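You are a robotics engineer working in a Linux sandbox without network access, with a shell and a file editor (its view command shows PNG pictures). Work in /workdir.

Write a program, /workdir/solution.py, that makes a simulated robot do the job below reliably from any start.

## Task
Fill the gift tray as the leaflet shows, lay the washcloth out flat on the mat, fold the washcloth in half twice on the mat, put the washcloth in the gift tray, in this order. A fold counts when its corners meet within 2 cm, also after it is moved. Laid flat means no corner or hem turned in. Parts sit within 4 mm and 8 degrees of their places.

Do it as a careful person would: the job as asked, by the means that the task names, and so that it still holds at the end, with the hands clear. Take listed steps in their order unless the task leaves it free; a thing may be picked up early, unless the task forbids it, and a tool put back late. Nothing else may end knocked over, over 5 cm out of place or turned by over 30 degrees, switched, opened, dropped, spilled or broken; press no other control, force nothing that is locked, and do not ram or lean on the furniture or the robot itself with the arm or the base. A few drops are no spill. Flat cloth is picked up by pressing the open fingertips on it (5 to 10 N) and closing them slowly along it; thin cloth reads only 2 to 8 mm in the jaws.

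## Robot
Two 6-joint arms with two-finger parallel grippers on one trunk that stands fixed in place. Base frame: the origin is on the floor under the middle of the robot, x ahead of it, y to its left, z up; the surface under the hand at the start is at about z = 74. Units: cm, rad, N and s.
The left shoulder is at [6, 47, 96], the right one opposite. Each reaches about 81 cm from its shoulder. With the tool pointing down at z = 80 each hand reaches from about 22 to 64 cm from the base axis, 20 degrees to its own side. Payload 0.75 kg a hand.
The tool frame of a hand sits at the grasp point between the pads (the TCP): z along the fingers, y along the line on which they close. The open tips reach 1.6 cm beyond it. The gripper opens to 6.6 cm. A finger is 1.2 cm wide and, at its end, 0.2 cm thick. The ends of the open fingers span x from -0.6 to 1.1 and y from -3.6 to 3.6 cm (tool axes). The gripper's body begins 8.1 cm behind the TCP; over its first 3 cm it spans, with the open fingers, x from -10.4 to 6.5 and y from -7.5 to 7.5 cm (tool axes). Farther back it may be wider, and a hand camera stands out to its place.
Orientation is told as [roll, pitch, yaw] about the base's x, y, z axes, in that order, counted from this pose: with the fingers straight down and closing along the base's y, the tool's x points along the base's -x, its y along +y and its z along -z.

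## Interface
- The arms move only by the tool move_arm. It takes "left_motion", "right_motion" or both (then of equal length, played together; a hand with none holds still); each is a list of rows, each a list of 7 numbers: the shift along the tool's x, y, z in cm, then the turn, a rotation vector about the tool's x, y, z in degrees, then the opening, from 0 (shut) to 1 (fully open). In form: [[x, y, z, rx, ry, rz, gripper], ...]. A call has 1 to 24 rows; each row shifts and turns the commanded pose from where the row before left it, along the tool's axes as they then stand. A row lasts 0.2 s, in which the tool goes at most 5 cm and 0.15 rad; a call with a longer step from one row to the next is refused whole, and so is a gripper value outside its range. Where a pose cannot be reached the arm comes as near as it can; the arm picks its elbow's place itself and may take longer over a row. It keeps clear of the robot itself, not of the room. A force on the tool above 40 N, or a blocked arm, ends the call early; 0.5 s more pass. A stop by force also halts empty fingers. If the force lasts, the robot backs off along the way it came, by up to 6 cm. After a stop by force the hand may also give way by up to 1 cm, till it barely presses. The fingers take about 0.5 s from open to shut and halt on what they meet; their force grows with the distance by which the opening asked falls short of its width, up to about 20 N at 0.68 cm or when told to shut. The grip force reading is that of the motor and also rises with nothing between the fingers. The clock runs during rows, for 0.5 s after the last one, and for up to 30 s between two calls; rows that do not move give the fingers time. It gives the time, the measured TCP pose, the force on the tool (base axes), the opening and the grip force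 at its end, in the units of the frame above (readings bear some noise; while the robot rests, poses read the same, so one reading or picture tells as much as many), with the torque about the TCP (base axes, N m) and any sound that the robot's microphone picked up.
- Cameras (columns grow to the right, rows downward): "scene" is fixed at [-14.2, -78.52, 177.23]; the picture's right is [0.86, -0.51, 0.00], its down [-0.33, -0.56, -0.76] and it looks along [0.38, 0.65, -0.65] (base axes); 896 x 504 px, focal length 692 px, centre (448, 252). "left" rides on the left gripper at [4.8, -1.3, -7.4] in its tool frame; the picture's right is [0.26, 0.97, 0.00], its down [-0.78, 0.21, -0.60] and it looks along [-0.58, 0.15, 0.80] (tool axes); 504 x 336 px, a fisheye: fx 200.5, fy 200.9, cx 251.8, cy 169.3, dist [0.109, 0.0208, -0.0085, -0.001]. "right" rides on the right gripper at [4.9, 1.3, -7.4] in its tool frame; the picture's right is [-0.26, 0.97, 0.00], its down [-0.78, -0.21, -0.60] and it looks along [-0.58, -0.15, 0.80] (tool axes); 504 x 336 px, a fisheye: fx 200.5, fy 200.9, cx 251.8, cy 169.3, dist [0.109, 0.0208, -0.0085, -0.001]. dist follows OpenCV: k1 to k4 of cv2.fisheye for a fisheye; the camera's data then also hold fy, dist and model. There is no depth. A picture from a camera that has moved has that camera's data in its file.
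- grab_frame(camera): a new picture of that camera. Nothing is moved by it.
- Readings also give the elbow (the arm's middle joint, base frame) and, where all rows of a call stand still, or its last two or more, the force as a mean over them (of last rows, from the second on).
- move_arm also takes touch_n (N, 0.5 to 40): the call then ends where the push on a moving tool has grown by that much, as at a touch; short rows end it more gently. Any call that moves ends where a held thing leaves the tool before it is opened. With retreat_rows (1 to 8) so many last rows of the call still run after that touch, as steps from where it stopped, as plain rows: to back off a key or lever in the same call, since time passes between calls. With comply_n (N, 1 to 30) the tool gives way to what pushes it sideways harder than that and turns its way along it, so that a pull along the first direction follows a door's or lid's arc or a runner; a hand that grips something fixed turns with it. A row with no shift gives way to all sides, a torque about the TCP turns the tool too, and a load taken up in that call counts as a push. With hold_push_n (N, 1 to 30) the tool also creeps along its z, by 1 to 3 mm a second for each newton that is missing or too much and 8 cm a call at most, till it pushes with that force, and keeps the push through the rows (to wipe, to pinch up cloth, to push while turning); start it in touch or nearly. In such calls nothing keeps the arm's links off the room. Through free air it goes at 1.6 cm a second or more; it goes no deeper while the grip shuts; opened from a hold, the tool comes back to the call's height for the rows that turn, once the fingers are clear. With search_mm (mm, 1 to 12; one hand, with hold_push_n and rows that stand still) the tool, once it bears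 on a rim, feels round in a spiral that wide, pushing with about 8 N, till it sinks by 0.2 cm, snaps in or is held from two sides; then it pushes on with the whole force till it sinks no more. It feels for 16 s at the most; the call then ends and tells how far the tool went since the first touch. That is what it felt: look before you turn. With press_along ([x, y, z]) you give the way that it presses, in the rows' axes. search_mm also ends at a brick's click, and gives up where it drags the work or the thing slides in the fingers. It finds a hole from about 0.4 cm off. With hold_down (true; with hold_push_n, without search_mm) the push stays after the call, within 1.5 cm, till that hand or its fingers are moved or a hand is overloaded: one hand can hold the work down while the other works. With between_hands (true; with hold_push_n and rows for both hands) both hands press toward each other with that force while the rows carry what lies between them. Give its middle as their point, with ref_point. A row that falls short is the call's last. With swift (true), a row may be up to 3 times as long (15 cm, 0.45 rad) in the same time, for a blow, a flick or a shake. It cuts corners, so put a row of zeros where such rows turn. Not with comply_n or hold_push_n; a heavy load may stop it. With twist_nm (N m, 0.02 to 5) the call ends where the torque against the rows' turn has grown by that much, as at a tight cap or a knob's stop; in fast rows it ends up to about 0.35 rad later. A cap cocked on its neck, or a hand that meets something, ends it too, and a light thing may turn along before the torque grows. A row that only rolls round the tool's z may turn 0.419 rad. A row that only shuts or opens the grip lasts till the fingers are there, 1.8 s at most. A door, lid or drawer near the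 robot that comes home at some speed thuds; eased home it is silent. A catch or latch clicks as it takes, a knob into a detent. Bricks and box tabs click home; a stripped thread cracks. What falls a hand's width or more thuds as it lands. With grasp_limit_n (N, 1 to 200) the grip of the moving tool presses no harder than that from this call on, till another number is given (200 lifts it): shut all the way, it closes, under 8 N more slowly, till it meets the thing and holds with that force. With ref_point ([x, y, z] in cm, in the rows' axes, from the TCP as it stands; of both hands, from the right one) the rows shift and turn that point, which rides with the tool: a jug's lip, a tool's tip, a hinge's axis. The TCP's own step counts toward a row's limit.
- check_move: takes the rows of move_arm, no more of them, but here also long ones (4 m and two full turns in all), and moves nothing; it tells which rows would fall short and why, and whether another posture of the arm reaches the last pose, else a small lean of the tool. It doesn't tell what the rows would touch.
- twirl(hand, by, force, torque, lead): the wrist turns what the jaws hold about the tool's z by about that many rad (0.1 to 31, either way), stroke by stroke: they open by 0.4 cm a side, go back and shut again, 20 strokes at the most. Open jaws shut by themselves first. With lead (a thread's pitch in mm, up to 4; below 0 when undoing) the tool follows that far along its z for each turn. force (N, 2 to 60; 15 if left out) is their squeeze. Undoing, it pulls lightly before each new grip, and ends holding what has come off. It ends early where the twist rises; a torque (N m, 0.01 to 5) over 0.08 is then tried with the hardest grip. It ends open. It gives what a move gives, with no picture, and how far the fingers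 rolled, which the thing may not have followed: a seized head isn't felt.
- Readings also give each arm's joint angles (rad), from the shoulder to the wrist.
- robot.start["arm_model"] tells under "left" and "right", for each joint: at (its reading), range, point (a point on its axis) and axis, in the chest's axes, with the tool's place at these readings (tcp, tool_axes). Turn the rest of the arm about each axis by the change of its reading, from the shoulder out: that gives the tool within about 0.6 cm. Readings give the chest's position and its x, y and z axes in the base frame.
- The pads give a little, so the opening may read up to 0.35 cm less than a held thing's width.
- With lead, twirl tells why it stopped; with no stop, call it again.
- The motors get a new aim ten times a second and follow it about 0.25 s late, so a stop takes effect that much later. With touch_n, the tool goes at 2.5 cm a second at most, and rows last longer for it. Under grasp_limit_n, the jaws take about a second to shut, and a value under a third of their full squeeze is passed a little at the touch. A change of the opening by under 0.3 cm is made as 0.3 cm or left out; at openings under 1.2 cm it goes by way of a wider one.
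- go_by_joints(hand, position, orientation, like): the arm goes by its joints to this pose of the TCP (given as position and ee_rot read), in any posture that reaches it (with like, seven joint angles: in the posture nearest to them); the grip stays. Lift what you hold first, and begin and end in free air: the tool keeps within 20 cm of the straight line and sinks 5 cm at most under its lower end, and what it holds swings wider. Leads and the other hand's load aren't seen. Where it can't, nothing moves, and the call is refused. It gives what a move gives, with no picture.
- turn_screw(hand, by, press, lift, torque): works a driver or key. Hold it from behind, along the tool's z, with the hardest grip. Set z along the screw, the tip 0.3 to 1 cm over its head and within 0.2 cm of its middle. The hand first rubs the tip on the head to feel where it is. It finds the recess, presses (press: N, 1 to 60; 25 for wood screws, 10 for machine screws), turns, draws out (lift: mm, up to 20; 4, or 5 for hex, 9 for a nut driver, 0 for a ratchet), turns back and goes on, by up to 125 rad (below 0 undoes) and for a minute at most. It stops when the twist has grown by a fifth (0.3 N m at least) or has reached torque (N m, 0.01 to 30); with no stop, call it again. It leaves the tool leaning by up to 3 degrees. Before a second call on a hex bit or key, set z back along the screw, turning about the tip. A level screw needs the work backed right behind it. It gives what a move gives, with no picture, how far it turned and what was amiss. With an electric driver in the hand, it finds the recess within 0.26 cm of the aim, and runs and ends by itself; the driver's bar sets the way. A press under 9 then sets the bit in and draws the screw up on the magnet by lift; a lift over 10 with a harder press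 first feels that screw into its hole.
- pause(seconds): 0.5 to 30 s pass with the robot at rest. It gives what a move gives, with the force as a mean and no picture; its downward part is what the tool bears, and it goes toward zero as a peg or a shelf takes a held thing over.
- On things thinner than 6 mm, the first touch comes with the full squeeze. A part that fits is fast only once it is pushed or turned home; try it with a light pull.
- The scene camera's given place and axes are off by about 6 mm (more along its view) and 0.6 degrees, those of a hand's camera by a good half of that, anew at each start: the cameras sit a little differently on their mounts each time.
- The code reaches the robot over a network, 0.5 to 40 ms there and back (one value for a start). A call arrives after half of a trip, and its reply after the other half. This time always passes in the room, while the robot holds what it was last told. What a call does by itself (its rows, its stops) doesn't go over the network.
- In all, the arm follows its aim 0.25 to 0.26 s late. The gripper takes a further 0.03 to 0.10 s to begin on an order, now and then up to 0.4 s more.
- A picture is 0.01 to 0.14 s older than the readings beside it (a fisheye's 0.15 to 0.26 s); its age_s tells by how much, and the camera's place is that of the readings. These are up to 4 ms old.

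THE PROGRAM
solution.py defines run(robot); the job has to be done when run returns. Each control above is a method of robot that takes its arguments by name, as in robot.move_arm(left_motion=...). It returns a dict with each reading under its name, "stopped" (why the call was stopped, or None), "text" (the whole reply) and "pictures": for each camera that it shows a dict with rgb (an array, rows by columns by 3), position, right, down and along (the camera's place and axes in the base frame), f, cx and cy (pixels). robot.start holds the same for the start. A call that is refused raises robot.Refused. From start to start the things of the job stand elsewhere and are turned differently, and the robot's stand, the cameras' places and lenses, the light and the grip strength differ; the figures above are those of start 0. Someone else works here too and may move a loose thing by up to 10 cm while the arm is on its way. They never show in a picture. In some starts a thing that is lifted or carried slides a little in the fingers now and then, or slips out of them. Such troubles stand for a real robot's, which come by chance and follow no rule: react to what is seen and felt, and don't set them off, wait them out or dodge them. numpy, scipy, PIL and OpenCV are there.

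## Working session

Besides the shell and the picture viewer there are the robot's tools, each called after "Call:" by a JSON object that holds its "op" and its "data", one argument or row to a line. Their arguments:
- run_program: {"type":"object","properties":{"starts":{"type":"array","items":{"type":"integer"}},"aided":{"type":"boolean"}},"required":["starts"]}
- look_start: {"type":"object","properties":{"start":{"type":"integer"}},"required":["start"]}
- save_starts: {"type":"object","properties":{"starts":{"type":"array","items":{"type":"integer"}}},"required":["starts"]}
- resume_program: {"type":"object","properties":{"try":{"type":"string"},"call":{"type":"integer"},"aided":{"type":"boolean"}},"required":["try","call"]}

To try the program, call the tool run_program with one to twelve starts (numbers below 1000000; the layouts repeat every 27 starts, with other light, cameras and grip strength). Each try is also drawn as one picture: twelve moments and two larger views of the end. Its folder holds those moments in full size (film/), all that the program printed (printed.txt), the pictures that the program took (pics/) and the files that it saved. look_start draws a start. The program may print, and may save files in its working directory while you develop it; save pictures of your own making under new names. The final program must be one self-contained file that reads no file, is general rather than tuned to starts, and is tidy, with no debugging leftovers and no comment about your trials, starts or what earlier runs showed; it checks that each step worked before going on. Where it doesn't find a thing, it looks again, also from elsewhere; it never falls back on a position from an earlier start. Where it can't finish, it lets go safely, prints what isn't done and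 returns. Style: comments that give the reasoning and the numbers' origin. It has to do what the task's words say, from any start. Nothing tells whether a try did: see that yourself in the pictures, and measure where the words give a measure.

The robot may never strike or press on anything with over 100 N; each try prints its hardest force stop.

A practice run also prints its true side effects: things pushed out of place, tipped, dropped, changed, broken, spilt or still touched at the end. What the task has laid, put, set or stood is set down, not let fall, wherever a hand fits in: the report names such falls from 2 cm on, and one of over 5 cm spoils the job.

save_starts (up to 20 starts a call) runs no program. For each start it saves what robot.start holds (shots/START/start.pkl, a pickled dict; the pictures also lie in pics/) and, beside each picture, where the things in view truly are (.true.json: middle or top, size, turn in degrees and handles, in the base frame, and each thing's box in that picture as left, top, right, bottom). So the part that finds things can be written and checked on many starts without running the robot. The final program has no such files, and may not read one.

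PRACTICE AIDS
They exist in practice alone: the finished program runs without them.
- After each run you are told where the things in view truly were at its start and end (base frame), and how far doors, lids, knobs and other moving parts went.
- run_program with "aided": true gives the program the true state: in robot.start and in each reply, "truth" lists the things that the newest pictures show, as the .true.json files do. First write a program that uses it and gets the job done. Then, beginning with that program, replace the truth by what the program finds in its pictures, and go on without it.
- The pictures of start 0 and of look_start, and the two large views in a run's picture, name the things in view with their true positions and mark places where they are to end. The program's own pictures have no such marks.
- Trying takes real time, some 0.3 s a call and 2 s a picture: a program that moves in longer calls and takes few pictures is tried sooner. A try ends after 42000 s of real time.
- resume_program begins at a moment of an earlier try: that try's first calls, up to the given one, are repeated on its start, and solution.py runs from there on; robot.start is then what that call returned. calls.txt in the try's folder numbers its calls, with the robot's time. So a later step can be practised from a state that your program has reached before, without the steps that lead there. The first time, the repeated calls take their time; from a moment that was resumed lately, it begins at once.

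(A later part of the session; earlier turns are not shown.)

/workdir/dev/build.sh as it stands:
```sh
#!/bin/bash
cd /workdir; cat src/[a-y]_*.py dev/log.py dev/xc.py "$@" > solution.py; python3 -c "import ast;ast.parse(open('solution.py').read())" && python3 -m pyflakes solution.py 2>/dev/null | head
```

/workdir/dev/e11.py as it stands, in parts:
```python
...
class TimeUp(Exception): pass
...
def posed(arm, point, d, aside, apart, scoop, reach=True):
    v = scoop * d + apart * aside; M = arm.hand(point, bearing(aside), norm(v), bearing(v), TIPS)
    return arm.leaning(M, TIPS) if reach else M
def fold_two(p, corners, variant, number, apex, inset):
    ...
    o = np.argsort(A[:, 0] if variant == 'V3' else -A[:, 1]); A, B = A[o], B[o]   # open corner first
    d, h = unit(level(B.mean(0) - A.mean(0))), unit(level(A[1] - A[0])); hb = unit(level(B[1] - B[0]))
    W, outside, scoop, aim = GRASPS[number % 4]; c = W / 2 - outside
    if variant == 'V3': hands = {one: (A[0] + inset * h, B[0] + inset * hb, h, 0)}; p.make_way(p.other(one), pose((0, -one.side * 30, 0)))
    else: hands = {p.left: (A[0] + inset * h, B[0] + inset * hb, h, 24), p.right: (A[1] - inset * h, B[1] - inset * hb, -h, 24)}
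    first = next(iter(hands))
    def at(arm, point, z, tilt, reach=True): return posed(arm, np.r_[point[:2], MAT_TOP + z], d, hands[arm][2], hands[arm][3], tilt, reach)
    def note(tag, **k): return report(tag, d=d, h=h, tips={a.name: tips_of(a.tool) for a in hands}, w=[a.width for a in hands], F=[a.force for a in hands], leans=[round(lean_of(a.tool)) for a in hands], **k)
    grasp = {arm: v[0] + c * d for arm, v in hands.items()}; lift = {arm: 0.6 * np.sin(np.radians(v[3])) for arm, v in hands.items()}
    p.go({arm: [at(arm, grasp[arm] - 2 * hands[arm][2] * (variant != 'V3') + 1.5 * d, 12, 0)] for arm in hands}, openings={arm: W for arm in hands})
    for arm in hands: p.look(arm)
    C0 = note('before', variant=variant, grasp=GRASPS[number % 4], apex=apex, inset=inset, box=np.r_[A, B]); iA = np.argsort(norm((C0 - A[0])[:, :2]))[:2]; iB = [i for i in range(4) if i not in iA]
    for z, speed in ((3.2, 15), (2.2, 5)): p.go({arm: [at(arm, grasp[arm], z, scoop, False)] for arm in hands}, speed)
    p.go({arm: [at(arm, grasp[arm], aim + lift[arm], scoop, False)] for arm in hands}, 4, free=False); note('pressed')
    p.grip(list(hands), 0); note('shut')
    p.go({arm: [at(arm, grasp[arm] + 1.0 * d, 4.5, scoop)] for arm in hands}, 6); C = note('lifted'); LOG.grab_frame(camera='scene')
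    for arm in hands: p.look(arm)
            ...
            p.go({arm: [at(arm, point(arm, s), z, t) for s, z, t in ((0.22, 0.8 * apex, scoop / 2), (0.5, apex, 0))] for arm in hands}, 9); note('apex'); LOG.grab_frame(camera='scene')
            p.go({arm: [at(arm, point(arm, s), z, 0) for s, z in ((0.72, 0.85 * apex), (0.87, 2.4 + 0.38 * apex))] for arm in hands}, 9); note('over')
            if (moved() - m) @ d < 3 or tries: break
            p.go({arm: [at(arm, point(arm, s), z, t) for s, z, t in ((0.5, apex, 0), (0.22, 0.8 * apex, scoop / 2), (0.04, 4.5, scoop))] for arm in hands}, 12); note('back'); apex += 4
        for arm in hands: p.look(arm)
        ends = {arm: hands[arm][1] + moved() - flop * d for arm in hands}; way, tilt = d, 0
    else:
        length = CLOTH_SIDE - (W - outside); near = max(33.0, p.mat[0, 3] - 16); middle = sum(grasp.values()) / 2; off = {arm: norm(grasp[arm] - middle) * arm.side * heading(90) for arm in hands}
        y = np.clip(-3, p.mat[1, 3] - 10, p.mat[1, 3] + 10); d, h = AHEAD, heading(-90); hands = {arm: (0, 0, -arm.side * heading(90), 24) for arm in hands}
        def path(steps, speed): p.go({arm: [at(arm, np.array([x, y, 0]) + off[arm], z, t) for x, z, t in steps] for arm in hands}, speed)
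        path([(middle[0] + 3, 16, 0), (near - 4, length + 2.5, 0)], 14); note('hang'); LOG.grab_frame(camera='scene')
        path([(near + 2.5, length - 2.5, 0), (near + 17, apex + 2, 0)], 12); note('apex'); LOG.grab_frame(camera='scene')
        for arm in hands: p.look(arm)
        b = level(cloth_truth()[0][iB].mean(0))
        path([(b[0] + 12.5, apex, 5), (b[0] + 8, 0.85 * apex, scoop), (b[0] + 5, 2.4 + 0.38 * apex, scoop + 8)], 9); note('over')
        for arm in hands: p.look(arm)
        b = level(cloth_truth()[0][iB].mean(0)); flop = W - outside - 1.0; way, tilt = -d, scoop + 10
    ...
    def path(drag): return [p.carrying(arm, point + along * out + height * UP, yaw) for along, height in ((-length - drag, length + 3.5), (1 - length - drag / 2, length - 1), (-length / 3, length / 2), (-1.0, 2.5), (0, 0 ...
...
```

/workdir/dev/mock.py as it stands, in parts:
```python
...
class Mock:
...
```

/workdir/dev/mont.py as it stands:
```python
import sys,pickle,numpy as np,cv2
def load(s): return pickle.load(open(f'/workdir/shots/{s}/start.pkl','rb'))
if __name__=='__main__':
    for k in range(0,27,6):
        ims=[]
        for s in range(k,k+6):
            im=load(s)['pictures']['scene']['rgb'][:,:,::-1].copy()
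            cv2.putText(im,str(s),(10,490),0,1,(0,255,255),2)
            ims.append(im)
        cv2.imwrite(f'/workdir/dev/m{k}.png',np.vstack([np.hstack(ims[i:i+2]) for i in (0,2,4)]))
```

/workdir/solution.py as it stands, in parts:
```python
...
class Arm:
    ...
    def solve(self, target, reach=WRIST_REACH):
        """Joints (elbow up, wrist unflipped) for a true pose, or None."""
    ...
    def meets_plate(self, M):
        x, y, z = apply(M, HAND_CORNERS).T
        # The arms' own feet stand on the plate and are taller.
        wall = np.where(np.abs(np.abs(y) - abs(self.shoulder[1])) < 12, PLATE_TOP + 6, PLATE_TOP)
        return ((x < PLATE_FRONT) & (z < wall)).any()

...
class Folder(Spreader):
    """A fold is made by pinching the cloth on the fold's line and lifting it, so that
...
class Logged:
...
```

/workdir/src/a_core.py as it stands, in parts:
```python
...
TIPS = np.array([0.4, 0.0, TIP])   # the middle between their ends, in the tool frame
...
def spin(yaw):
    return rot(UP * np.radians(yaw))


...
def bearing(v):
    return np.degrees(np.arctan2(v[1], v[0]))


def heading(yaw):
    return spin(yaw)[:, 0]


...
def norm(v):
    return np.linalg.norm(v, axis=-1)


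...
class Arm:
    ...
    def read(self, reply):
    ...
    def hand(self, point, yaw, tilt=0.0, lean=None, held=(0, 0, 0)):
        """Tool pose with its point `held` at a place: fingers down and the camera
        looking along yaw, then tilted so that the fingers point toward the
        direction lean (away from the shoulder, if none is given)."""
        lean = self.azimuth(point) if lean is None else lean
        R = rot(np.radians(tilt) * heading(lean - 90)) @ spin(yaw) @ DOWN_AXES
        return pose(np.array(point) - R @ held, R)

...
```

```bash
cd /workdir && python3 - <<'EOF'
s=open('dev/e11.py').read()
s=s.replace("M = arm.hand(point, bearing(aside), norm(v), bearing(v), TIPS)","M = arm.hand(point, bearing(-aside if apart else aside), norm(v), bearing(v), TIPS)")
s=s.replace("h, 24)","h, 14)").replace("heading(90), 24)","heading(90), 14)")
open('dev/e11.py','w').write(s)
EOF
dev/build.sh dev/e11.py; (python3 dev/t_mock11.py 1 2 10 11 15 > /tmp/a.txt & python3 dev/t_mock11.py 17 18 16 26 > /tmp/b.txt; wait); cat /tmp/a.txt /tmp/b.txt
```

```text
1 mat 44,-6 V1 pressed[17, 17][[30, 3], [30, -7]] down[25, 18][[55, 3], [55, -7]] cshut[30][[54, 2]] V2 V2 pressed[18, 18][[30, 3], [30, -7]] down[26, 26][[37, 2], [37, -8]] cshut[0][[37, 3]] t 256 cpu 7 ['LOST the left hand cannot reach [30.  4. 78.]']
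2 mat 39,-1 V2 pressed[17, 17][[30, 3], [30, -7]] down[24, 24][[38, 2], [38, -8]] cshut[0][[37, 3]] V1 V1 pressed[18, 18][[30, 3], [30, -7]] down[25, 20][[56, 3], [56, -7]] cshut[30][[54, 2]] t 259 cpu 5 ['LOST the left hand cannot reach [30.  4. 78.]']
10 mat 39,-6 V1 V1 pressed[18, 18][[30, 3], [30, -7]] down[25, 20][[56, 3], [56, -7]] cshut[42][[56, 4]] V3 pressed[10][[36, -16]] down[18][[36, 9]] cshut[0][[35, 8]] t 255 cpu 5 ['LOST the left hand cannot reach [30.  4. 78.]']
11 mat 39,-11 V3 pressed[10][[39, -21]] down[10][[39, 4]] cshut[0][[35, 3]] V1 pressed[18, 18][[30, 3], [30, -7]] down[25, 20][[56, 3], [56, -7]] cshut[42][[56, 4]] t 222 cpu 4 []
15 mat 39,-1 V1 pressed[18, 18][[30, 3], [30, -7]] down[25, 20][[56, 3], [56, -7]] cshut[30][[54, 2]] V3 pressed[17][[36, -13]] down[24][[36, 11]] cshut[0][[33, 13]] t 221 cpu 4 []
17 mat 39,-1 V2 pressed[18, 18][[30, 3], [30, -7]] down[26, 26][[37, 2], [37, -8]] cshut[0][[39, 1]] V3 pressed[12][[39, -13]] down[30][[39, 12]] cshut[0][[33, 13]] t 237 cpu 6 []
18 mat 39,-1 V3 pressed[17][[36, -13]] down[24][[36, 11]] cshut[0][[33, 13]] V2 pressed[18, 18][[31, 3], [31, -7]] down[26, 26][[39, 2], [39, -8]] cshut[0][[39, 1]] t 225 cpu 5 []
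16 mat 44,-6 V1 pressed[18, 18][[31, 3], [31, -7]] down[22, 17][[54, 3], [54, -7]] cshut[42][[56, 4]] V2 pressed[17, 17][[30, 3], [30, -7]] down[24, 24][[38, 2], [38, -8]] cshut[0][[39, 1]] t 242 cpu 5 []
26 mat 44,-6 V3 pressed[12][[34, -16]] down[16][[34, 9]] cshut[0][[33, 10]] V1 pressed[17, 17][[30, 3], [30, -7]] down[25, 18][[55, 3], [55, -7]] cshut[30][[54, 2]] t 230 cpu 4 []
```

```bash
cd /workdir && cat > /tmp/q.py <<'EOF'
import sys,os; sys.path.insert(0,'/workdir/dev'); sys.path.insert(0,'/workdir'); os.chdir('/tmp')
import solution as S, numpy as np
from mock import Mock
m=Mock(S,1); S.LOG=S.Logged(m); p=S.Folder(S.LOG); print(p.left.range.T)
for x in (28,30,33,36):
  for arm,y in ((p.left,4),(p.left,8),(p.right,-7),(p.right,-2)):
    for scoop in (0,17):
      o=[]
      for turn in (0,10,20):
        aside=-arm.side*S.heading(90); v=scoop*S.AHEAD+14*aside
        M=arm.hand(np.array([x,y,74.5]),arm.side*(90-turn),S.norm(v),S.bearing(v),S.TIPS); q=arm.solve(M)
        o.append('None' if q is None else str(q[3:].round(2))+('P' if arm.meets_plate(M) else ''))
      print(x,arm.name,y,scoop,*o)
EOF
python3 /tmp/q.py
```

```text
[[-3.05 -1.82  0.03 -3.05 -1.83 -3.05]
 [ 3.05  1.22  3.11  3.05  2.2   3.05]]
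28 left 4 0 [0.23 0.57 2.43] [0.23 0.57 2.25] [0.23 0.58 2.08]
28 left 4 17 None [-0.48  0.38  2.99] [-0.48  0.38  2.81]
28 left 8 0 [0.28 0.5  2.32] [0.28 0.51 2.15] [0.28 0.51 1.97]
28 left 8 17 None None [-0.57  0.3   2.87]
28 right -7 0 [0.27 0.52 2.35] [0.27 0.52 2.18] [0.27 0.52 2.  ]
28 right -7 17 None None [-0.54  0.32  2.85]
28 right -2 0 [0.21 0.61 2.47] [0.21 0.61 2.3 ] [0.21 0.62 2.12]
28 right -2 17 None [-0.45  0.43  2.96] [-0.44  0.43  2.79]
30 left 4 0 [0.23 0.6  2.39] [0.23 0.61 2.21] [0.23 0.61 2.04]
30 left 4 17 None [-0.43  0.39  2.9 ] [-0.43  0.39  2.72]
30 left 8 0 [0.28 0.54 2.29] [0.28 0.54 2.11] [0.28 0.54 1.94]
30 left 8 17 None [-0.5   0.3   2.93] [-0.5   0.3   2.75]
30 right -7 0 [0.27 0.55 2.32] [0.27 0.55 2.14] [0.27 0.56 1.97]
30 right -7 17 None [-0.48  0.32  2.92] [-0.48  0.32  2.74]
30 right -2 0 [0.21 0.64 2.44] [0.21 0.64 2.26] [0.21 0.65 2.09]
30 right -2 17 None [-0.4   0.43  2.88] [-0.4   0.43  2.7 ]
33 left 4 0 [0.24 0.66 2.34] [0.24 0.66 2.17] [0.24 0.66 1.99]
33 left 4 17 [-0.36  0.4   2.94] [-0.36  0.4   2.76] [-0.35  0.4   2.58]
33 left 8 0 [0.28 0.59 2.24] [0.28 0.59 2.07] [0.28 0.59 1.89]
33 left 8 17 [-0.4   0.31  2.94] [-0.4   0.31  2.76] [-0.39  0.32  2.59]
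33 right -7 0 [0.27 0.6  2.27] [0.27 0.61 2.09] [0.27 0.61 1.92]
33 right -7 17 [-0.39  0.33  2.94] [-0.38  0.34  2.76] [-0.38  0.34  2.59]
33 right -2 0 [0.22 0.69 2.39] [0.22 0.7  2.21] [0.22 0.7  2.04]
33 right -2 17 [-0.34  0.45  2.94] [-0.34  0.45  2.76] [-0.34  0.45  2.58]
36 left 4 0 [0.23 0.71 2.3 ] [0.23 0.71 2.12] [0.23 0.72 1.95]
36 left 4 17 [-0.29  0.42  2.81] [-0.28  0.43  2.64] [-0.28  0.43  2.46]
36 left 8 0 [0.27 0.64 2.2 ] [0.27 0.65 2.03] [0.27 0.65 1.85]
36 left 8 17 [-0.3   0.34  2.79] [-0.3   0.34  2.61] [-0.29  0.34  2.43]
36 right -7 0 [0.26 0.66 2.23] [0.26 0.66 2.05] [0.26 0.66 1.88]
36 right -7 17 [-0.3   0.36  2.8 ] [-0.29  0.36  2.62] [-0.29  0.36  2.44]
36 right -2 0 [0.22 0.75 2.34] [0.22 0.75 2.17] [0.22 0.76 1.99]
36 right -2 17 [-0.28  0.47  2.82] [-0.28  0.47  2.65] [-0.27  0.48  2.47]
```

```bash
cd /workdir && python3 - <<'EOF'
s=open('dev/e11.py').read()
s=s.replace("""    v = scoop * d + apart * aside; M""","""    if apart: d, aside = (spin(-arm.side * 16) @ u for u in (d, aside))
    v = scoop * d + apart * aside; M""")
s=s.replace("h, 14)","h, 13)").replace("heading(90), 14)","heading(90), 13)")
open('dev/e11.py','w').write(s)
EOF
dev/build.sh dev/e11.py; (python3 dev/t_mock11.py 1 2 10 11 15 > /tmp/a.txt & python3 dev/t_mock11.py 17 18 16 26 > /tmp/b.txt; wait); cat /tmp/a.txt /tmp/b.txt
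```

```text
1 mat 44,-6 V1 pressed[16, 16][[30, 3], [30, -7]] MEET down[26, 19][[55, 3], [55, -7]] cshut[30][[54, 2]] V2 pressed[21, 21][[30, 3], [30, -7]] MEET down[30, 30][[38, 2], [38, -8]] cshut[0][[37, 3]] t 239 cpu 4 []
2 mat 39,-1 V2 pressed[16, 16][[30, 3], [30, -7]] MEET down[24, 24][[38, 2], [38, -8]] cshut[0][[37, 3]] V1 pressed[21, 21][[30, 3], [30, -7]] MEET down[25, 19][[55, 3], [55, -7]] cshut[30][[54, 2]] t 243 cpu 4 []
10 mat 39,-6 V1 pressed[21, 21][[30, 3], [30, -7]] MEET down[25, 19][[55, 3], [55, -7]] cshut[42][[56, 4]] V3 pressed[10][[36, -16]] down[18][[36, 9]] cshut[0][[35, 8]] t 239 cpu 5 []
11 mat 39,-11 V3 pressed[10][[39, -21]] down[10][[39, 4]] cshut[0][[35, 3]] V1 pressed[18, 18][[30, 3], [30, -7]] MEET down[26, 21][[56, 3], [56, -7]] cshut[42][[56, 4]] t 222 cpu 5 []
15 mat 39,-1 V1 pressed[18, 18][[30, 3], [30, -7]] MEET down[26, 21][[56, 3], [56, -7]] cshut[30][[54, 2]] V3 pressed[17][[36, -13]] down[24][[36, 11]] cshut[0][[33, 13]] t 220 cpu 5 []
17 mat 39,-1 V2 pressed[18, 18][[30, 3], [30, -7]] MEET down[26, 26][[37, 2], [37, -8]] cshut[0][[39, 1]] V3 pressed[12][[39, -13]] down[30][[39, 12]] cshut[0][[33, 13]] t 234 cpu 4 []
18 mat 39,-1 V3 pressed[17][[36, -13]] down[24][[36, 11]] cshut[0][[33, 13]] V2 pressed[18, 18][[31, 3], [31, -7]] MEET down[26, 26][[39, 2], [39, -8]] cshut[0][[39, 1]] t 224 cpu 4 []
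16 mat 44,-6 V1 pressed[18, 18][[31, 3], [31, -7]] MEET down[23, 18][[54, 3], [54, -7]] cshut[42][[56, 4]] V2 pressed[16, 16][[30, 3], [30, -7]] MEET down[24, 24][[38, 2], [38, -8]] cshut[0][[39, 1]] t 241 cpu 5 []
26 mat 44,-6 V3 pressed[12][[34, -16]] down[16][[34, 9]] cshut[0][[33, 10]] V1 pressed[16, 16][[30, 3], [30, -7]] MEET down[26, 19][[55, 3], [55, -7]] cshut[30][[54, 2]] t 229 cpu 6 []
```

```bash
cd /workdir && python3 - <<'EOF'
s=open('dev/e11.py').read()
s=s.replace("v = scoop * d + apart * aside; M","v = scoop * d + max(0, apart - 0.29 * scoop) * aside; M")
s=s.replace("h, 13)","h, 17)").replace("heading(90), 13)","heading(90), 17)")
s=s.replace("lift = {arm: 0.6 * np.sin(np.radians(v[3]))","lift = {arm: 0.45 * np.sin(np.radians(v[3]))")
open('dev/e11.py','w').write(s)
EOF
dev/build.sh dev/e11.py; (python3 dev/t_mock11.py 1 2 10 11 15 > /tmp/a.txt & python3 dev/t_mock11.py 17 18 16 26 > /tmp/b.txt; wait); cat /tmp/a.txt /tmp/b.txt
```

```text
1 mat 44,-6 V1 pressed[17, 17][[30, 3], [30, -7]] down[28, 23][[55, 3], [55, -7]] cshut[30][[54, 2]] V2 pressed[21, 21][[30, 3], [30, -7]] down[29, 29][[38, 2], [38, -8]] cshut[0][[37, 3]] t 240 cpu 7 []
2 mat 39,-1 V2 pressed[17, 17][[30, 3], [30, -7]] down[23, 23][[38, 2], [38, -8]] cshut[0][[37, 3]] V1 pressed[21, 21][[30, 3], [30, -7]] down[28, 21][[55, 3], [55, -7]] cshut[30][[54, 2]] t 243 cpu 7 []
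10 mat 39,-6 V1 pressed[21, 21][[30, 3], [30, -7]] down[28, 21][[55, 3], [55, -7]] cshut[42][[56, 4]] V3 pressed[10][[36, -16]] down[18][[36, 9]] cshut[0][[35, 8]] t 239 cpu 6 []
11 mat 39,-11 V3 pressed[10][[39, -21]] down[10][[39, 4]] cshut[0][[35, 3]] V1 pressed[18, 18][[30, 3], [30, -7]] down[29, 23][[56, 3], [56, -7]] cshut[42][[56, 4]] t 222 cpu 6 []
15 mat 39,-1 V1 pressed[18, 18][[30, 3], [30, -7]] down[29, 23][[56, 3], [56, -7]] cshut[30][[54, 2]] V3 pressed[17][[36, -13]] down[24][[36, 11]] cshut[0][[33, 13]] t 220 cpu 6 []
17 mat 39,-1 V2 pressed[18, 18][[30, 3], [30, -7]] down[24, 24][[37, 2], [37, -8]] cshut[0][[39, 1]] V3 pressed[12][[39, -13]] down[30][[39, 12]] cshut[0][[33, 13]] t 234 cpu 6 []
18 mat 39,-1 V3 pressed[17][[36, -13]] down[24][[36, 11]] cshut[0][[33, 13]] V2 pressed[18, 18][[31, 3], [31, -7]] down[24, 24][[39, 2], [39, -8]] cshut[0][[39, 1]] t 222 cpu 6 []
16 mat 44,-6 V1 pressed[18, 18][[31, 3], [31, -7]] down[25, 20][[54, 3], [54, -7]] cshut[42][[56, 4]] V2 pressed[17, 17][[30, 3], [30, -7]] down[23, 23][[38, 2], [38, -8]] cshut[0][[39, 1]] t 241 cpu 7 []
26 mat 44,-6 V3 pressed[12][[34, -16]] down[16][[34, 9]] cshut[0][[33, 10]] V1 pressed[17, 17][[30, 3], [30, -7]] down[28, 23][[55, 3], [55, -7]] cshut[30][[54, 2]] t 229 cpu 6 []
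```

Call:
{"op": "run_program", "data": {
  "starts": [217,218,226,227,231,233,234,232,242],
  "aided": true
}}

```text
start 217: the program ran to its end; ended at 563 s after 405 calls; force stops 4, the hardest at 61 N; side effects: none; picture: runs/022_start217/film.png
truly, at the start (base frame, cm): gift tray middle [40.0, -38.2, 75.2], turned -88.0 degrees; wooden insert middle [28.0, 31.2, 75.5], turned -89.0 degrees; lavender candle middle [32.7, -43.0, 77.0], turned -88.0 degrees; bath salts bottle middle [40.4, -33.7, 78.1], turned -88.0 degrees; lip balm middle [40.7, -42.7, 77.7], turned -88.0 degrees; honey soap middle [32.4, -34.5, 76.9], turned -80.0 degrees; gift card middle [38.0, 21.9, 78.3], turned -63.0 degrees; washcloth middle [50.0, 19.1, 76.3], its own corners [[49.2, 20.4, 74.3], [41.5, 13.3, 74.4], [58.6, 16.4, 74.6], [59.7, 24.1, 74.3]], 28% lying open; mat top [44.4, -6.0, 74.2], turned -90.0 degrees; gift tray top [36.7, -38.4, 74.5], turned -88.0 degrees; card rest middle [38.0, 21.9, 75.3], turned -63.0 degrees
truly, at the end (base frame, cm): gift tray middle [42.1, -44.2, 75.2], turned -88.0 degrees; wooden insert middle [28.0, 31.2, 75.5], turned -89.0 degrees; lavender candle middle [34.8, -49.0, 77.0], turned -88.0 degrees; bath salts bottle middle [42.4, -39.6, 78.1], turned -88.0 degrees; lip balm middle [42.8, -48.6, 77.7], turned -88.0 degrees; honey soap middle [34.4, -40.5, 76.9], turned -80.0 degrees; gift card middle [38.0, 21.9, 78.3], turned -63.0 degrees; washcloth middle [42.5, -1.9, 75.7], its own corners [[39.3, 4.9, 74.5], [39.2, 5.0, 76.4], [40.4, 3.8, 78.7], [39.8, 3.0, 78.1]], 26% lying open; mat top [44.4, -6.0, 74.2], turned -90.0 degrees; gift tray top [38.8, -44.3, 74.5], turned -88.0 degrees;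 card rest middle [38.0, 21.9, 75.3], turned -63.0 degrees; leaflet middle [79.8, -5.9, 87.3], turned -77.0 degrees
sim 563.0 real 4209 cpu 27

start 218: the program ran to its end; ended at 445 s after 315 calls; force stops 1, the hardest at 40 N; side effects: none; picture: runs/022_start218/film.png
truly, at the start (base frame, cm): gift tray middle [42.8, -43.3, 75.2], turned 2.0 degrees; wooden insert middle [23.2, 37.4, 75.5], turned 91.0 degrees; lavender candle middle [47.6, -50.6, 77.0], turned 2.0 degrees; bath salts bottle middle [38.3, -43.0, 78.1], turned 2.0 degrees; lip balm middle [47.3, -42.6, 77.7], turned 2.0 degrees; honey soap middle [39.1, -50.9, 76.9], turned 10.0 degrees; gift card middle [38.7, 42.2, 78.3], turned -93.0 degrees; washcloth middle [47.0, 37.1, 76.2], its own corners [[45.1, 38.7, 74.3], [40.2, 27.1, 76.4], [55.8, 33.6, 74.3], [55.8, 42.5, 74.3]], 30% lying open; mat top [39.4, -1.0, 74.2], turned -90.0 degrees; gift tray top [42.9, -46.6, 74.5], turned 2.0 degrees; card rest middle [38.7, 42.2, 75.3], turned -93.0 degrees; leaflet middle [72.7, -15.5, 87.3], turned -84.0 degrees
truly, at the end (base frame, cm): gift tray middle [42.8, -43.3, 75.2], turned 2.0 degrees; wooden insert middle [23.2, 37.4, 75.5], turned 91.0 degrees; lavender candle middle [47.6, -50.6, 77.0], turned 2.0 degrees; bath salts bottle middle [38.3, -43.0, 78.1], turned 2.0 degrees; lip balm middle [47.3, -42.6, 77.7], turned 2.0 degrees; honey soap middle [39.1, -50.9, 76.9], turned 10.0 degrees; gift card middle [38.7, 42.2, 78.3], turned -93.0 degrees; washcloth middle [45.7, -5.5, 75.8], its own corners [[54.1, 7.0, 75.2], [38.0, -0.1, 75.5], [39.3, -1.1, 74.6], [56.3, 2.4, 75.0]], 29% lying open; mat top [39.4, -1.0, 74.2], turned -90.0 degrees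; gift tray top [42.9, -46.6, 74.5], turned 2.0 degrees; leaflet middle [72.7, -15.5, 87.3], turned -84.0 degrees; card rest middle [38.7, 42.2, 75.3], turned -93.0 degrees
sim 444.5 real 3576 cpu 23

start 226: the program ran to its end; ended at 423 s after 281 calls; force stops 0; side effects: none; picture: runs/022_start226/film.png
truly, at the start (base frame, cm): gift tray middle [44.6, -36.6, 75.3], turned -21.0 degrees; wooden insert middle [25.6, 29.6, 75.5], turned -87.0 degrees; lavender candle middle [46.1, -45.2, 77.1], turned -21.0 degrees; bath salts bottle middle [40.5, -34.5, 78.2], turned -21.0 degrees; lip balm middle [49.0, -37.7, 77.8], turned -21.0 degrees; honey soap middle [38.2, -42.2, 77.0], turned -13.0 degrees; gift card middle [36.0, 33.9, 78.3], turned -78.0 degrees; washcloth middle [48.6, 19.3, 76.2], its own corners [[46.5, 21.1, 74.3], [41.6, 10.4, 74.7], [56.9, 16.6, 74.5], [57.7, 24.5, 74.3]], 30% lying open; mat top [39.4, -6.0, 74.2], turned -90.0 degrees; gift tray top [43.4, -39.6, 74.6], turned -21.0 degrees; card rest middle [36.0, 33.9, 75.3], turned -78.0 degrees; leaflet middle [75.7, -12.5, 87.3], turned -100.0 degrees
truly, at the end (base frame, cm): gift tray middle [44.3, -47.1, 75.2], turned -21.0 degrees; wooden insert middle [25.6, 29.6, 75.5], turned -87.0 degrees; lavender candle middle [45.8, -55.7, 77.0], turned -21.0 degrees; bath salts bottle middle [40.2, -45.1, 78.1], turned -21.0 degrees; lip balm middle [48.7, -48.3, 77.7], turned -21.0 degrees; honey soap middle [37.9, -52.7, 76.9], turned -13.0 degrees; gift card middle [36.0, 33.9, 78.3], turned -78.0 degrees; washcloth middle [39.3, 1.4, 75.8], its own corners [[31.7, 10.2, 74.5], [31.7, 11.3, 75.8], [31.0, 8.9, 77.2], [39.5, 0.1, 74.6]], 30% lying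 open; mat top [39.4, -6.0, 74.2], turned -90.0 degrees; gift tray top [43.1, -50.2, 74.5], turned -21.0 degrees; card rest middle [36.0, 33.9, 75.3], turned -78.0 degrees; leaflet middle [75.7, -12.5, 87.3], turned -100.0 degrees
sim 423.1 real 3054 cpu 22

start 227: the program ran to its end; ended at 444 s after 311 calls; force stops 2, the hardest at 46 N; side effects: none; picture: runs/022_start227/film.png
truly, at the start (base frame, cm): gift tray middle [34.9, -35.0, 75.4], turned 18.0 degrees; wooden insert middle [22.9, 22.8, 75.5], turned -92.0 degrees; lavender candle middle [41.4, -40.8, 77.1], turned 18.0 degrees; bath salts bottle middle [30.4, -35.9, 78.2], turned 18.0 degrees; lip balm middle [39.0, -33.2, 77.9], turned 18.0 degrees; honey soap middle [33.4, -43.4, 77.0], turned 26.0 degrees; gift card middle [35.7, 22.1, 78.3], turned -104.0 degrees; washcloth middle [47.4, 22.3, 76.1], its own corners [[46.1, 23.3, 74.2], [41.8, 12.7, 75.0], [56.7, 21.6, 74.3], [55.1, 30.5, 74.4]], 29% lying open; mat top [39.4, -11.0, 74.2], turned -90.0 degrees; gift tray top [35.9, -38.1, 74.6], turned 18.0 degrees; card rest middle [35.7, 22.1, 75.3], turned -104.0 degrees; leaflet middle [73.4, -24.6, 87.3], turned -102.0 degrees
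truly, at the end (base frame, cm): gift tray middle [46.0, -52.6, 75.2], turned 18.0 degrees; wooden insert middle [22.9, 22.8, 75.5], turned -92.0 degrees; lavender candle middle [52.6, -58.4, 77.0], turned 18.0 degrees; bath salts bottle middle [41.6, -53.5, 78.1], turned 18.0 degrees; lip balm middle [50.2, -50.8, 77.7], turned 18.0 degrees; honey soap middle [44.5, -61.0, 76.9], turned 26.0 degrees; washcloth middle [40.4, -3.0, 74.9], its own corners [[25.9, 2.8, 74.5], [26.6, 5.9, 75.8], [55.7, 3.7, 74.5], [55.0, 1.5, 74.6]], 53% lying open; mat top [39.4, -11.0, 74.2], turned -90.0 degrees; gift tray top [47.0, -55.7, 74.5], turned 18.0 degrees; card rest middle [35.7, 22.1, 75.3], turned -104.0 degrees
sim 444.0 real 2848 cpu 21

start 231: the program ran to its end; ended at 473 s after 319 calls; force stops 3, the hardest at 50 N; side effects: none; picture: runs/022_start231/film.png
truly, at the start (base frame, cm): gift tray middle [43.8, -26.4, 75.3], turned -67.0 degrees; wooden insert middle [24.6, 35.1, 75.5], turned -90.0 degrees; lavender candle middle [38.6, -33.5, 77.1], turned -67.0 degrees; bath salts bottle middle [42.5, -22.1, 78.3], turned -67.0 degrees; lip balm middle [46.0, -30.4, 77.8], turned -67.0 degrees; honey soap middle [35.3, -25.6, 77.0], turned -59.0 degrees; gift card middle [36.5, 37.4, 78.3], turned -85.0 degrees; washcloth middle [54.7, 29.5, 76.5], its own corners [[53.8, 30.9, 74.2], [45.3, 21.9, 74.9], [62.8, 29.2, 75.4], [64.8, 32.8, 74.3]], 27% lying open; mat top [39.4, -1.0, 74.2], turned -90.0 degrees; gift tray top [40.7, -27.7, 74.6], turned -67.0 degrees; card rest middle [36.5, 37.4, 75.3], turned -85.0 degrees
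truly, at the end (base frame, cm): gift tray middle [43.2, -42.5, 75.2], turned -67.0 degrees; wooden insert middle [24.6, 35.1, 75.5], turned -90.0 degrees; lavender candle middle [38.1, -49.5, 77.0], turned -67.0 degrees; bath salts bottle middle [41.9, -38.1, 78.1], turned -67.0 degrees; lip balm middle [45.4, -46.3, 77.7], turned -67.0 degrees; honey soap middle [34.7, -41.6, 76.9], turned -59.0 degrees; gift card middle [36.5, 37.4, 78.3], turned -85.0 degrees; washcloth middle [44.3, -1.9, 74.7], its own corners [[35.2, -19.5, 74.5], [27.8, 9.4, 74.5], [55.2, 13.7, 77.1], [49.0, -13.5, 75.5]], 82% lying open; mat top [39.4, -1.0, 74.2], turned -90.0 degrees; gift tray top [40.2, -43.8, 74.5], turned -67.0 degrees; leaflet middle [75.9, -5.5, 87.3], turned -92.0 degrees; card rest middle [36.5, 37.4, 75.3], turned -85.0 degrees; ribbon reel middle [83.9, 42.0, 76.0], turned 180.0 degrees
sim 472.6 real 3281 cpu 23

start 233: the program ran to its end; ended at 457 s after 313 calls; force stops 2, the hardest at 46 N; side effects: none; picture: runs/022_start233/film.png
truly, at the start (base frame, cm): gift tray middle [45.4, -29.6, 75.3], turned -50.0 degrees; wooden insert middle [24.7, 34.8, 75.5], turned -98.0 degrees; lavender candle middle [42.6, -37.9, 77.1], turned -50.0 degrees; bath salts bottle middle [42.9, -25.9, 78.3], turned -50.0 degrees; lip balm middle [48.7, -32.8, 77.8], turned -50.0 degrees; honey soap middle [37.1, -31.4, 77.0], turned -42.0 degrees; gift card middle [34.3, 34.8, 78.3], turned -81.0 degrees; washcloth middle [53.7, 27.7, 76.2], its own corners [[52.1, 29.7, 74.3], [46.4, 18.6, 74.6], [57.3, 17.9, 78.8], [63.0, 34.5, 74.3]], 33% lying open; mat top [39.4, -1.0, 74.2], turned -90.0 degrees; gift tray top [42.9, -31.8,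 74.6], turned -50.0 degrees; card rest middle [34.3, 34.8, 75.3], turned -81.0 degrees; leaflet middle [76.0, -1.1, 87.3], turned -90.0 degrees
truly, at the end (base frame, cm): gift tray middle [45.2, -43.3, 75.2], turned -50.0 degrees; wooden insert middle [24.7, 34.8, 75.5], turned -98.0 degrees; lavender candle middle [42.4, -51.7, 77.0], turned -49.0 degrees; bath salts bottle middle [42.6, -39.6, 78.1], turned -49.0 degrees; lip balm middle [48.5, -46.5, 77.7], turned -50.0 degrees; honey soap middle [36.9, -45.2, 76.9], turned -42.0 degrees; gift card middle [34.3, 34.8, 78.3], turned -81.0 degrees; washcloth middle [41.9, 4.7, 75.9], its own corners [[33.4, 8.7, 76.7], [33.7, 14.8, 75.7], [32.6, 13.4, 74.6], [41.5, 3.4, 74.4]], 28% lying open; mat top [39.4, -1.0, 74.2], turned -90.0 degrees; gift tray top [42.7, -45.5, 74.5], turned -50.0 degrees; card rest middle [34.3, 34.8, 75.3], turned -81.0 degrees; leaflet middle [76.0, -1.1, 87.3], turned -90.0 degrees
sim 457.3 real 3335 cpu 23

start 234: the program ran to its end; ended at 496 s after 344 calls; force stops 3, the hardest at 47 N; side effects: none; picture: runs/022_start234/film.png
truly, at the start (base frame, cm): gift tray middle [37.3, -45.2, 75.2], turned 134.0 degrees; wooden insert middle [24.6, 34.1, 75.5], turned -81.0 degrees; lavender candle middle [39.7, -36.8, 77.0], turned 134.0 degrees; bath salts bottle middle [40.1, -48.8, 78.1], turned 134.0 degrees; lip balm middle [33.9, -42.3, 77.7], turned 134.0 degrees; honey soap middle [45.5, -43.0, 76.9], turned 142.0 degrees; gift card middle [37.5, 42.1, 78.3], turned -62.0 degrees; washcloth middle [55.7, 30.3, 75.9], its own corners [[52.8, 31.4, 74.3], [55.2, 16.0, 74.5], [65.9, 31.0, 74.3], [60.0, 40.5, 74.3]], 34% lying open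; mat top [39.4, -1.0, 74.2], turned -90.0 degrees; gift tray top [39.7, -42.9, 74.5], turned 134.0 degrees; card rest middle [37.5, 42.1, 75.3], turned -62.0 degrees
truly, at the end (base frame, cm): gift tray middle [47.9, -48.6, 75.2], turned 134.0 degrees; wooden insert middle [24.6, 34.1, 75.5], turned -81.0 degrees; lavender candle middle [50.1, -40.2, 77.0], turned 134.0 degrees; bath salts bottle middle [50.7, -52.3, 78.1], turned 134.0 degrees; lip balm middle [44.4, -45.8, 77.7], turned 134.0 degrees; honey soap middle [55.9, -46.1, 76.9], turned 142.0 degrees; gift card middle [37.5, 42.1, 78.3], turned -62.0 degrees; washcloth middle [40.7, -2.7, 74.9], its own corners [[25.8, 1.5, 74.5], [25.8, 4.9, 75.7], [54.7, 5.6, 74.7], [55.2, 2.9, 74.5]], 54% lying open; mat top [39.4, -1.0, 74.2], turned -90.0 degrees; gift tray top [50.2, -46.3, 74.5], turned 134.0 degrees; card rest middle [37.5, 42.1, 75.3], turned -62.0 degrees; leaflet middle [73.5, -14.0, 87.3], turned -86.0 degrees
sim 495.9 real 3574 cpu 25

start 232: the program ran to its end; ended at 473 s after 329 calls; force stops 0; side effects: none; picture: runs/022_start232/film.png
truly, at the start (base frame, cm): gift tray middle [46.8, -44.6, 75.2], turned -110.0 degrees; wooden insert middle [28.6, 26.8, 75.5], turned -85.0 degrees; lavender candle middle [38.2, -46.3, 77.0], turned -110.0 degrees; bath salts bottle middle [48.8, -40.6, 78.1], turned -110.0 degrees; lip balm middle [45.8, -49.0, 77.7], turned -110.0 degrees; honey soap middle [41.2, -38.3, 76.9], turned -102.0 degrees; gift card middle [37.0, 36.5, 78.3], turned -110.0 degrees; washcloth middle [57.2, 31.7, 76.1], its own corners [[54.8, 33.9, 74.3], [49.7, 22.5, 75.0], [66.8, 26.0, 74.3], [66.0, 38.0, 74.3]], 33% lying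 open; mat top [44.4, -6.0, 74.2], turned -90.0 degrees; gift tray top [43.7, -43.5, 74.5], turned -110.0 degrees; card rest middle [37.0, 36.5, 75.3], turned -110.0 degrees
truly, at the end (base frame, cm): gift tray middle [46.8, -44.6, 75.2], turned -110.0 degrees; wooden insert middle [28.6, 26.8, 75.5], turned -85.0 degrees; lavender candle middle [38.2, -46.3, 77.0], turned -110.0 degrees; bath salts bottle middle [48.8, -40.6, 78.1], turned -110.0 degrees; lip balm middle [45.8, -49.0, 77.7], turned -110.0 degrees; honey soap middle [41.2, -38.3, 76.9], turned -102.0 degrees; gift card middle [37.0, 36.5, 78.3], turned -110.0 degrees; washcloth middle [42.5, -1.8, 74.5], its own corners [[26.5, -15.1, 75.0], [55.7, -17.8, 75.0], [58.1, 10.8, 75.9], [29.6, 14.2, 74.3]], 100% lying open; mat top [44.4, -6.0, 74.2], turned -90.0 degrees; gift tray top [43.7, -43.5, 74.5], turned -110.0 degrees; leaflet middle [79.5, -10.4, 87.3], turned -81.0 degrees; card rest middle [37.0, 36.5, 75.3], turned -110.0 degrees; ribbon reel middle [88.9, 37.0, 76.0], turned 180.0 degrees
sim 472.8 real 3696 cpu 24

start 242: the program ran to its end; ended at 461 s after 329 calls; force stops 1, the hardest at 53 N; side effects: none; picture: runs/022_start242/film.png
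truly, at the start (base frame, cm): gift tray middle [44.0, -46.5, 75.2], turned 120.0 degrees; wooden insert middle [26.9, 27.2, 75.5], turned -89.0 degrees; lavender candle middle [48.1, -38.8, 77.0], turned 120.0 degrees; bath salts bottle middle [45.8, -50.6, 78.1], turned 120.0 degrees; lip balm middle [41.2, -42.9, 77.7], turned 120.0 degrees; honey soap middle [52.4, -46.2, 76.9], turned 128.0 degrees; gift card middle [45.1, 34.6, 78.3], turned -105.0 degrees; washcloth middle [52.1, 27.3, 76.1], its own corners [[49.6, 28.8, 74.3], [47.1, 16.4, 75.5], [61.2, 22.1, 74.3], [59.4, 34.9, 74.3]], 32% lying open; mat top [44.4, -6.0, 74.2], turned -90.0 degrees; gift tray top [46.8, -44.8, 74.5], turned 120.0 degrees; card rest middle [45.1, 34.6, 75.3], turned -105.0 degrees
truly, at the end (base frame, cm): gift tray middle [47.6, -51.7, 75.2], turned 121.0 degrees; wooden insert middle [26.9, 27.2, 75.5], turned -89.0 degrees; lavender candle middle [51.7, -44.0, 77.0], turned 121.0 degrees; bath salts bottle middle [49.5, -55.8, 78.1], turned 121.0 degrees; lip balm middle [44.9, -48.1, 77.7], turned 121.0 degrees; honey soap middle [56.1, -51.3, 76.9], turned 129.0 degrees; gift card middle [45.1, 34.6, 78.3], turned -105.0 degrees; washcloth middle [41.3, -3.0, 74.5], its own corners [[55.4, -17.4, 74.8], [26.9, -17.1, 74.8], [27.6, 11.7, 74.6], [55.6, 10.5, 75.9]], 97% lying open; mat top [44.4, -6.0, 74.2], turned -90.0 degrees; card rest middle [45.1, 34.6, 75.3], turned -105.0 degrees; leaflet middle [79.5, 0.4, 87.3], turned -94.0 degrees
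sim 460.9 real 3345 cpu 24
```

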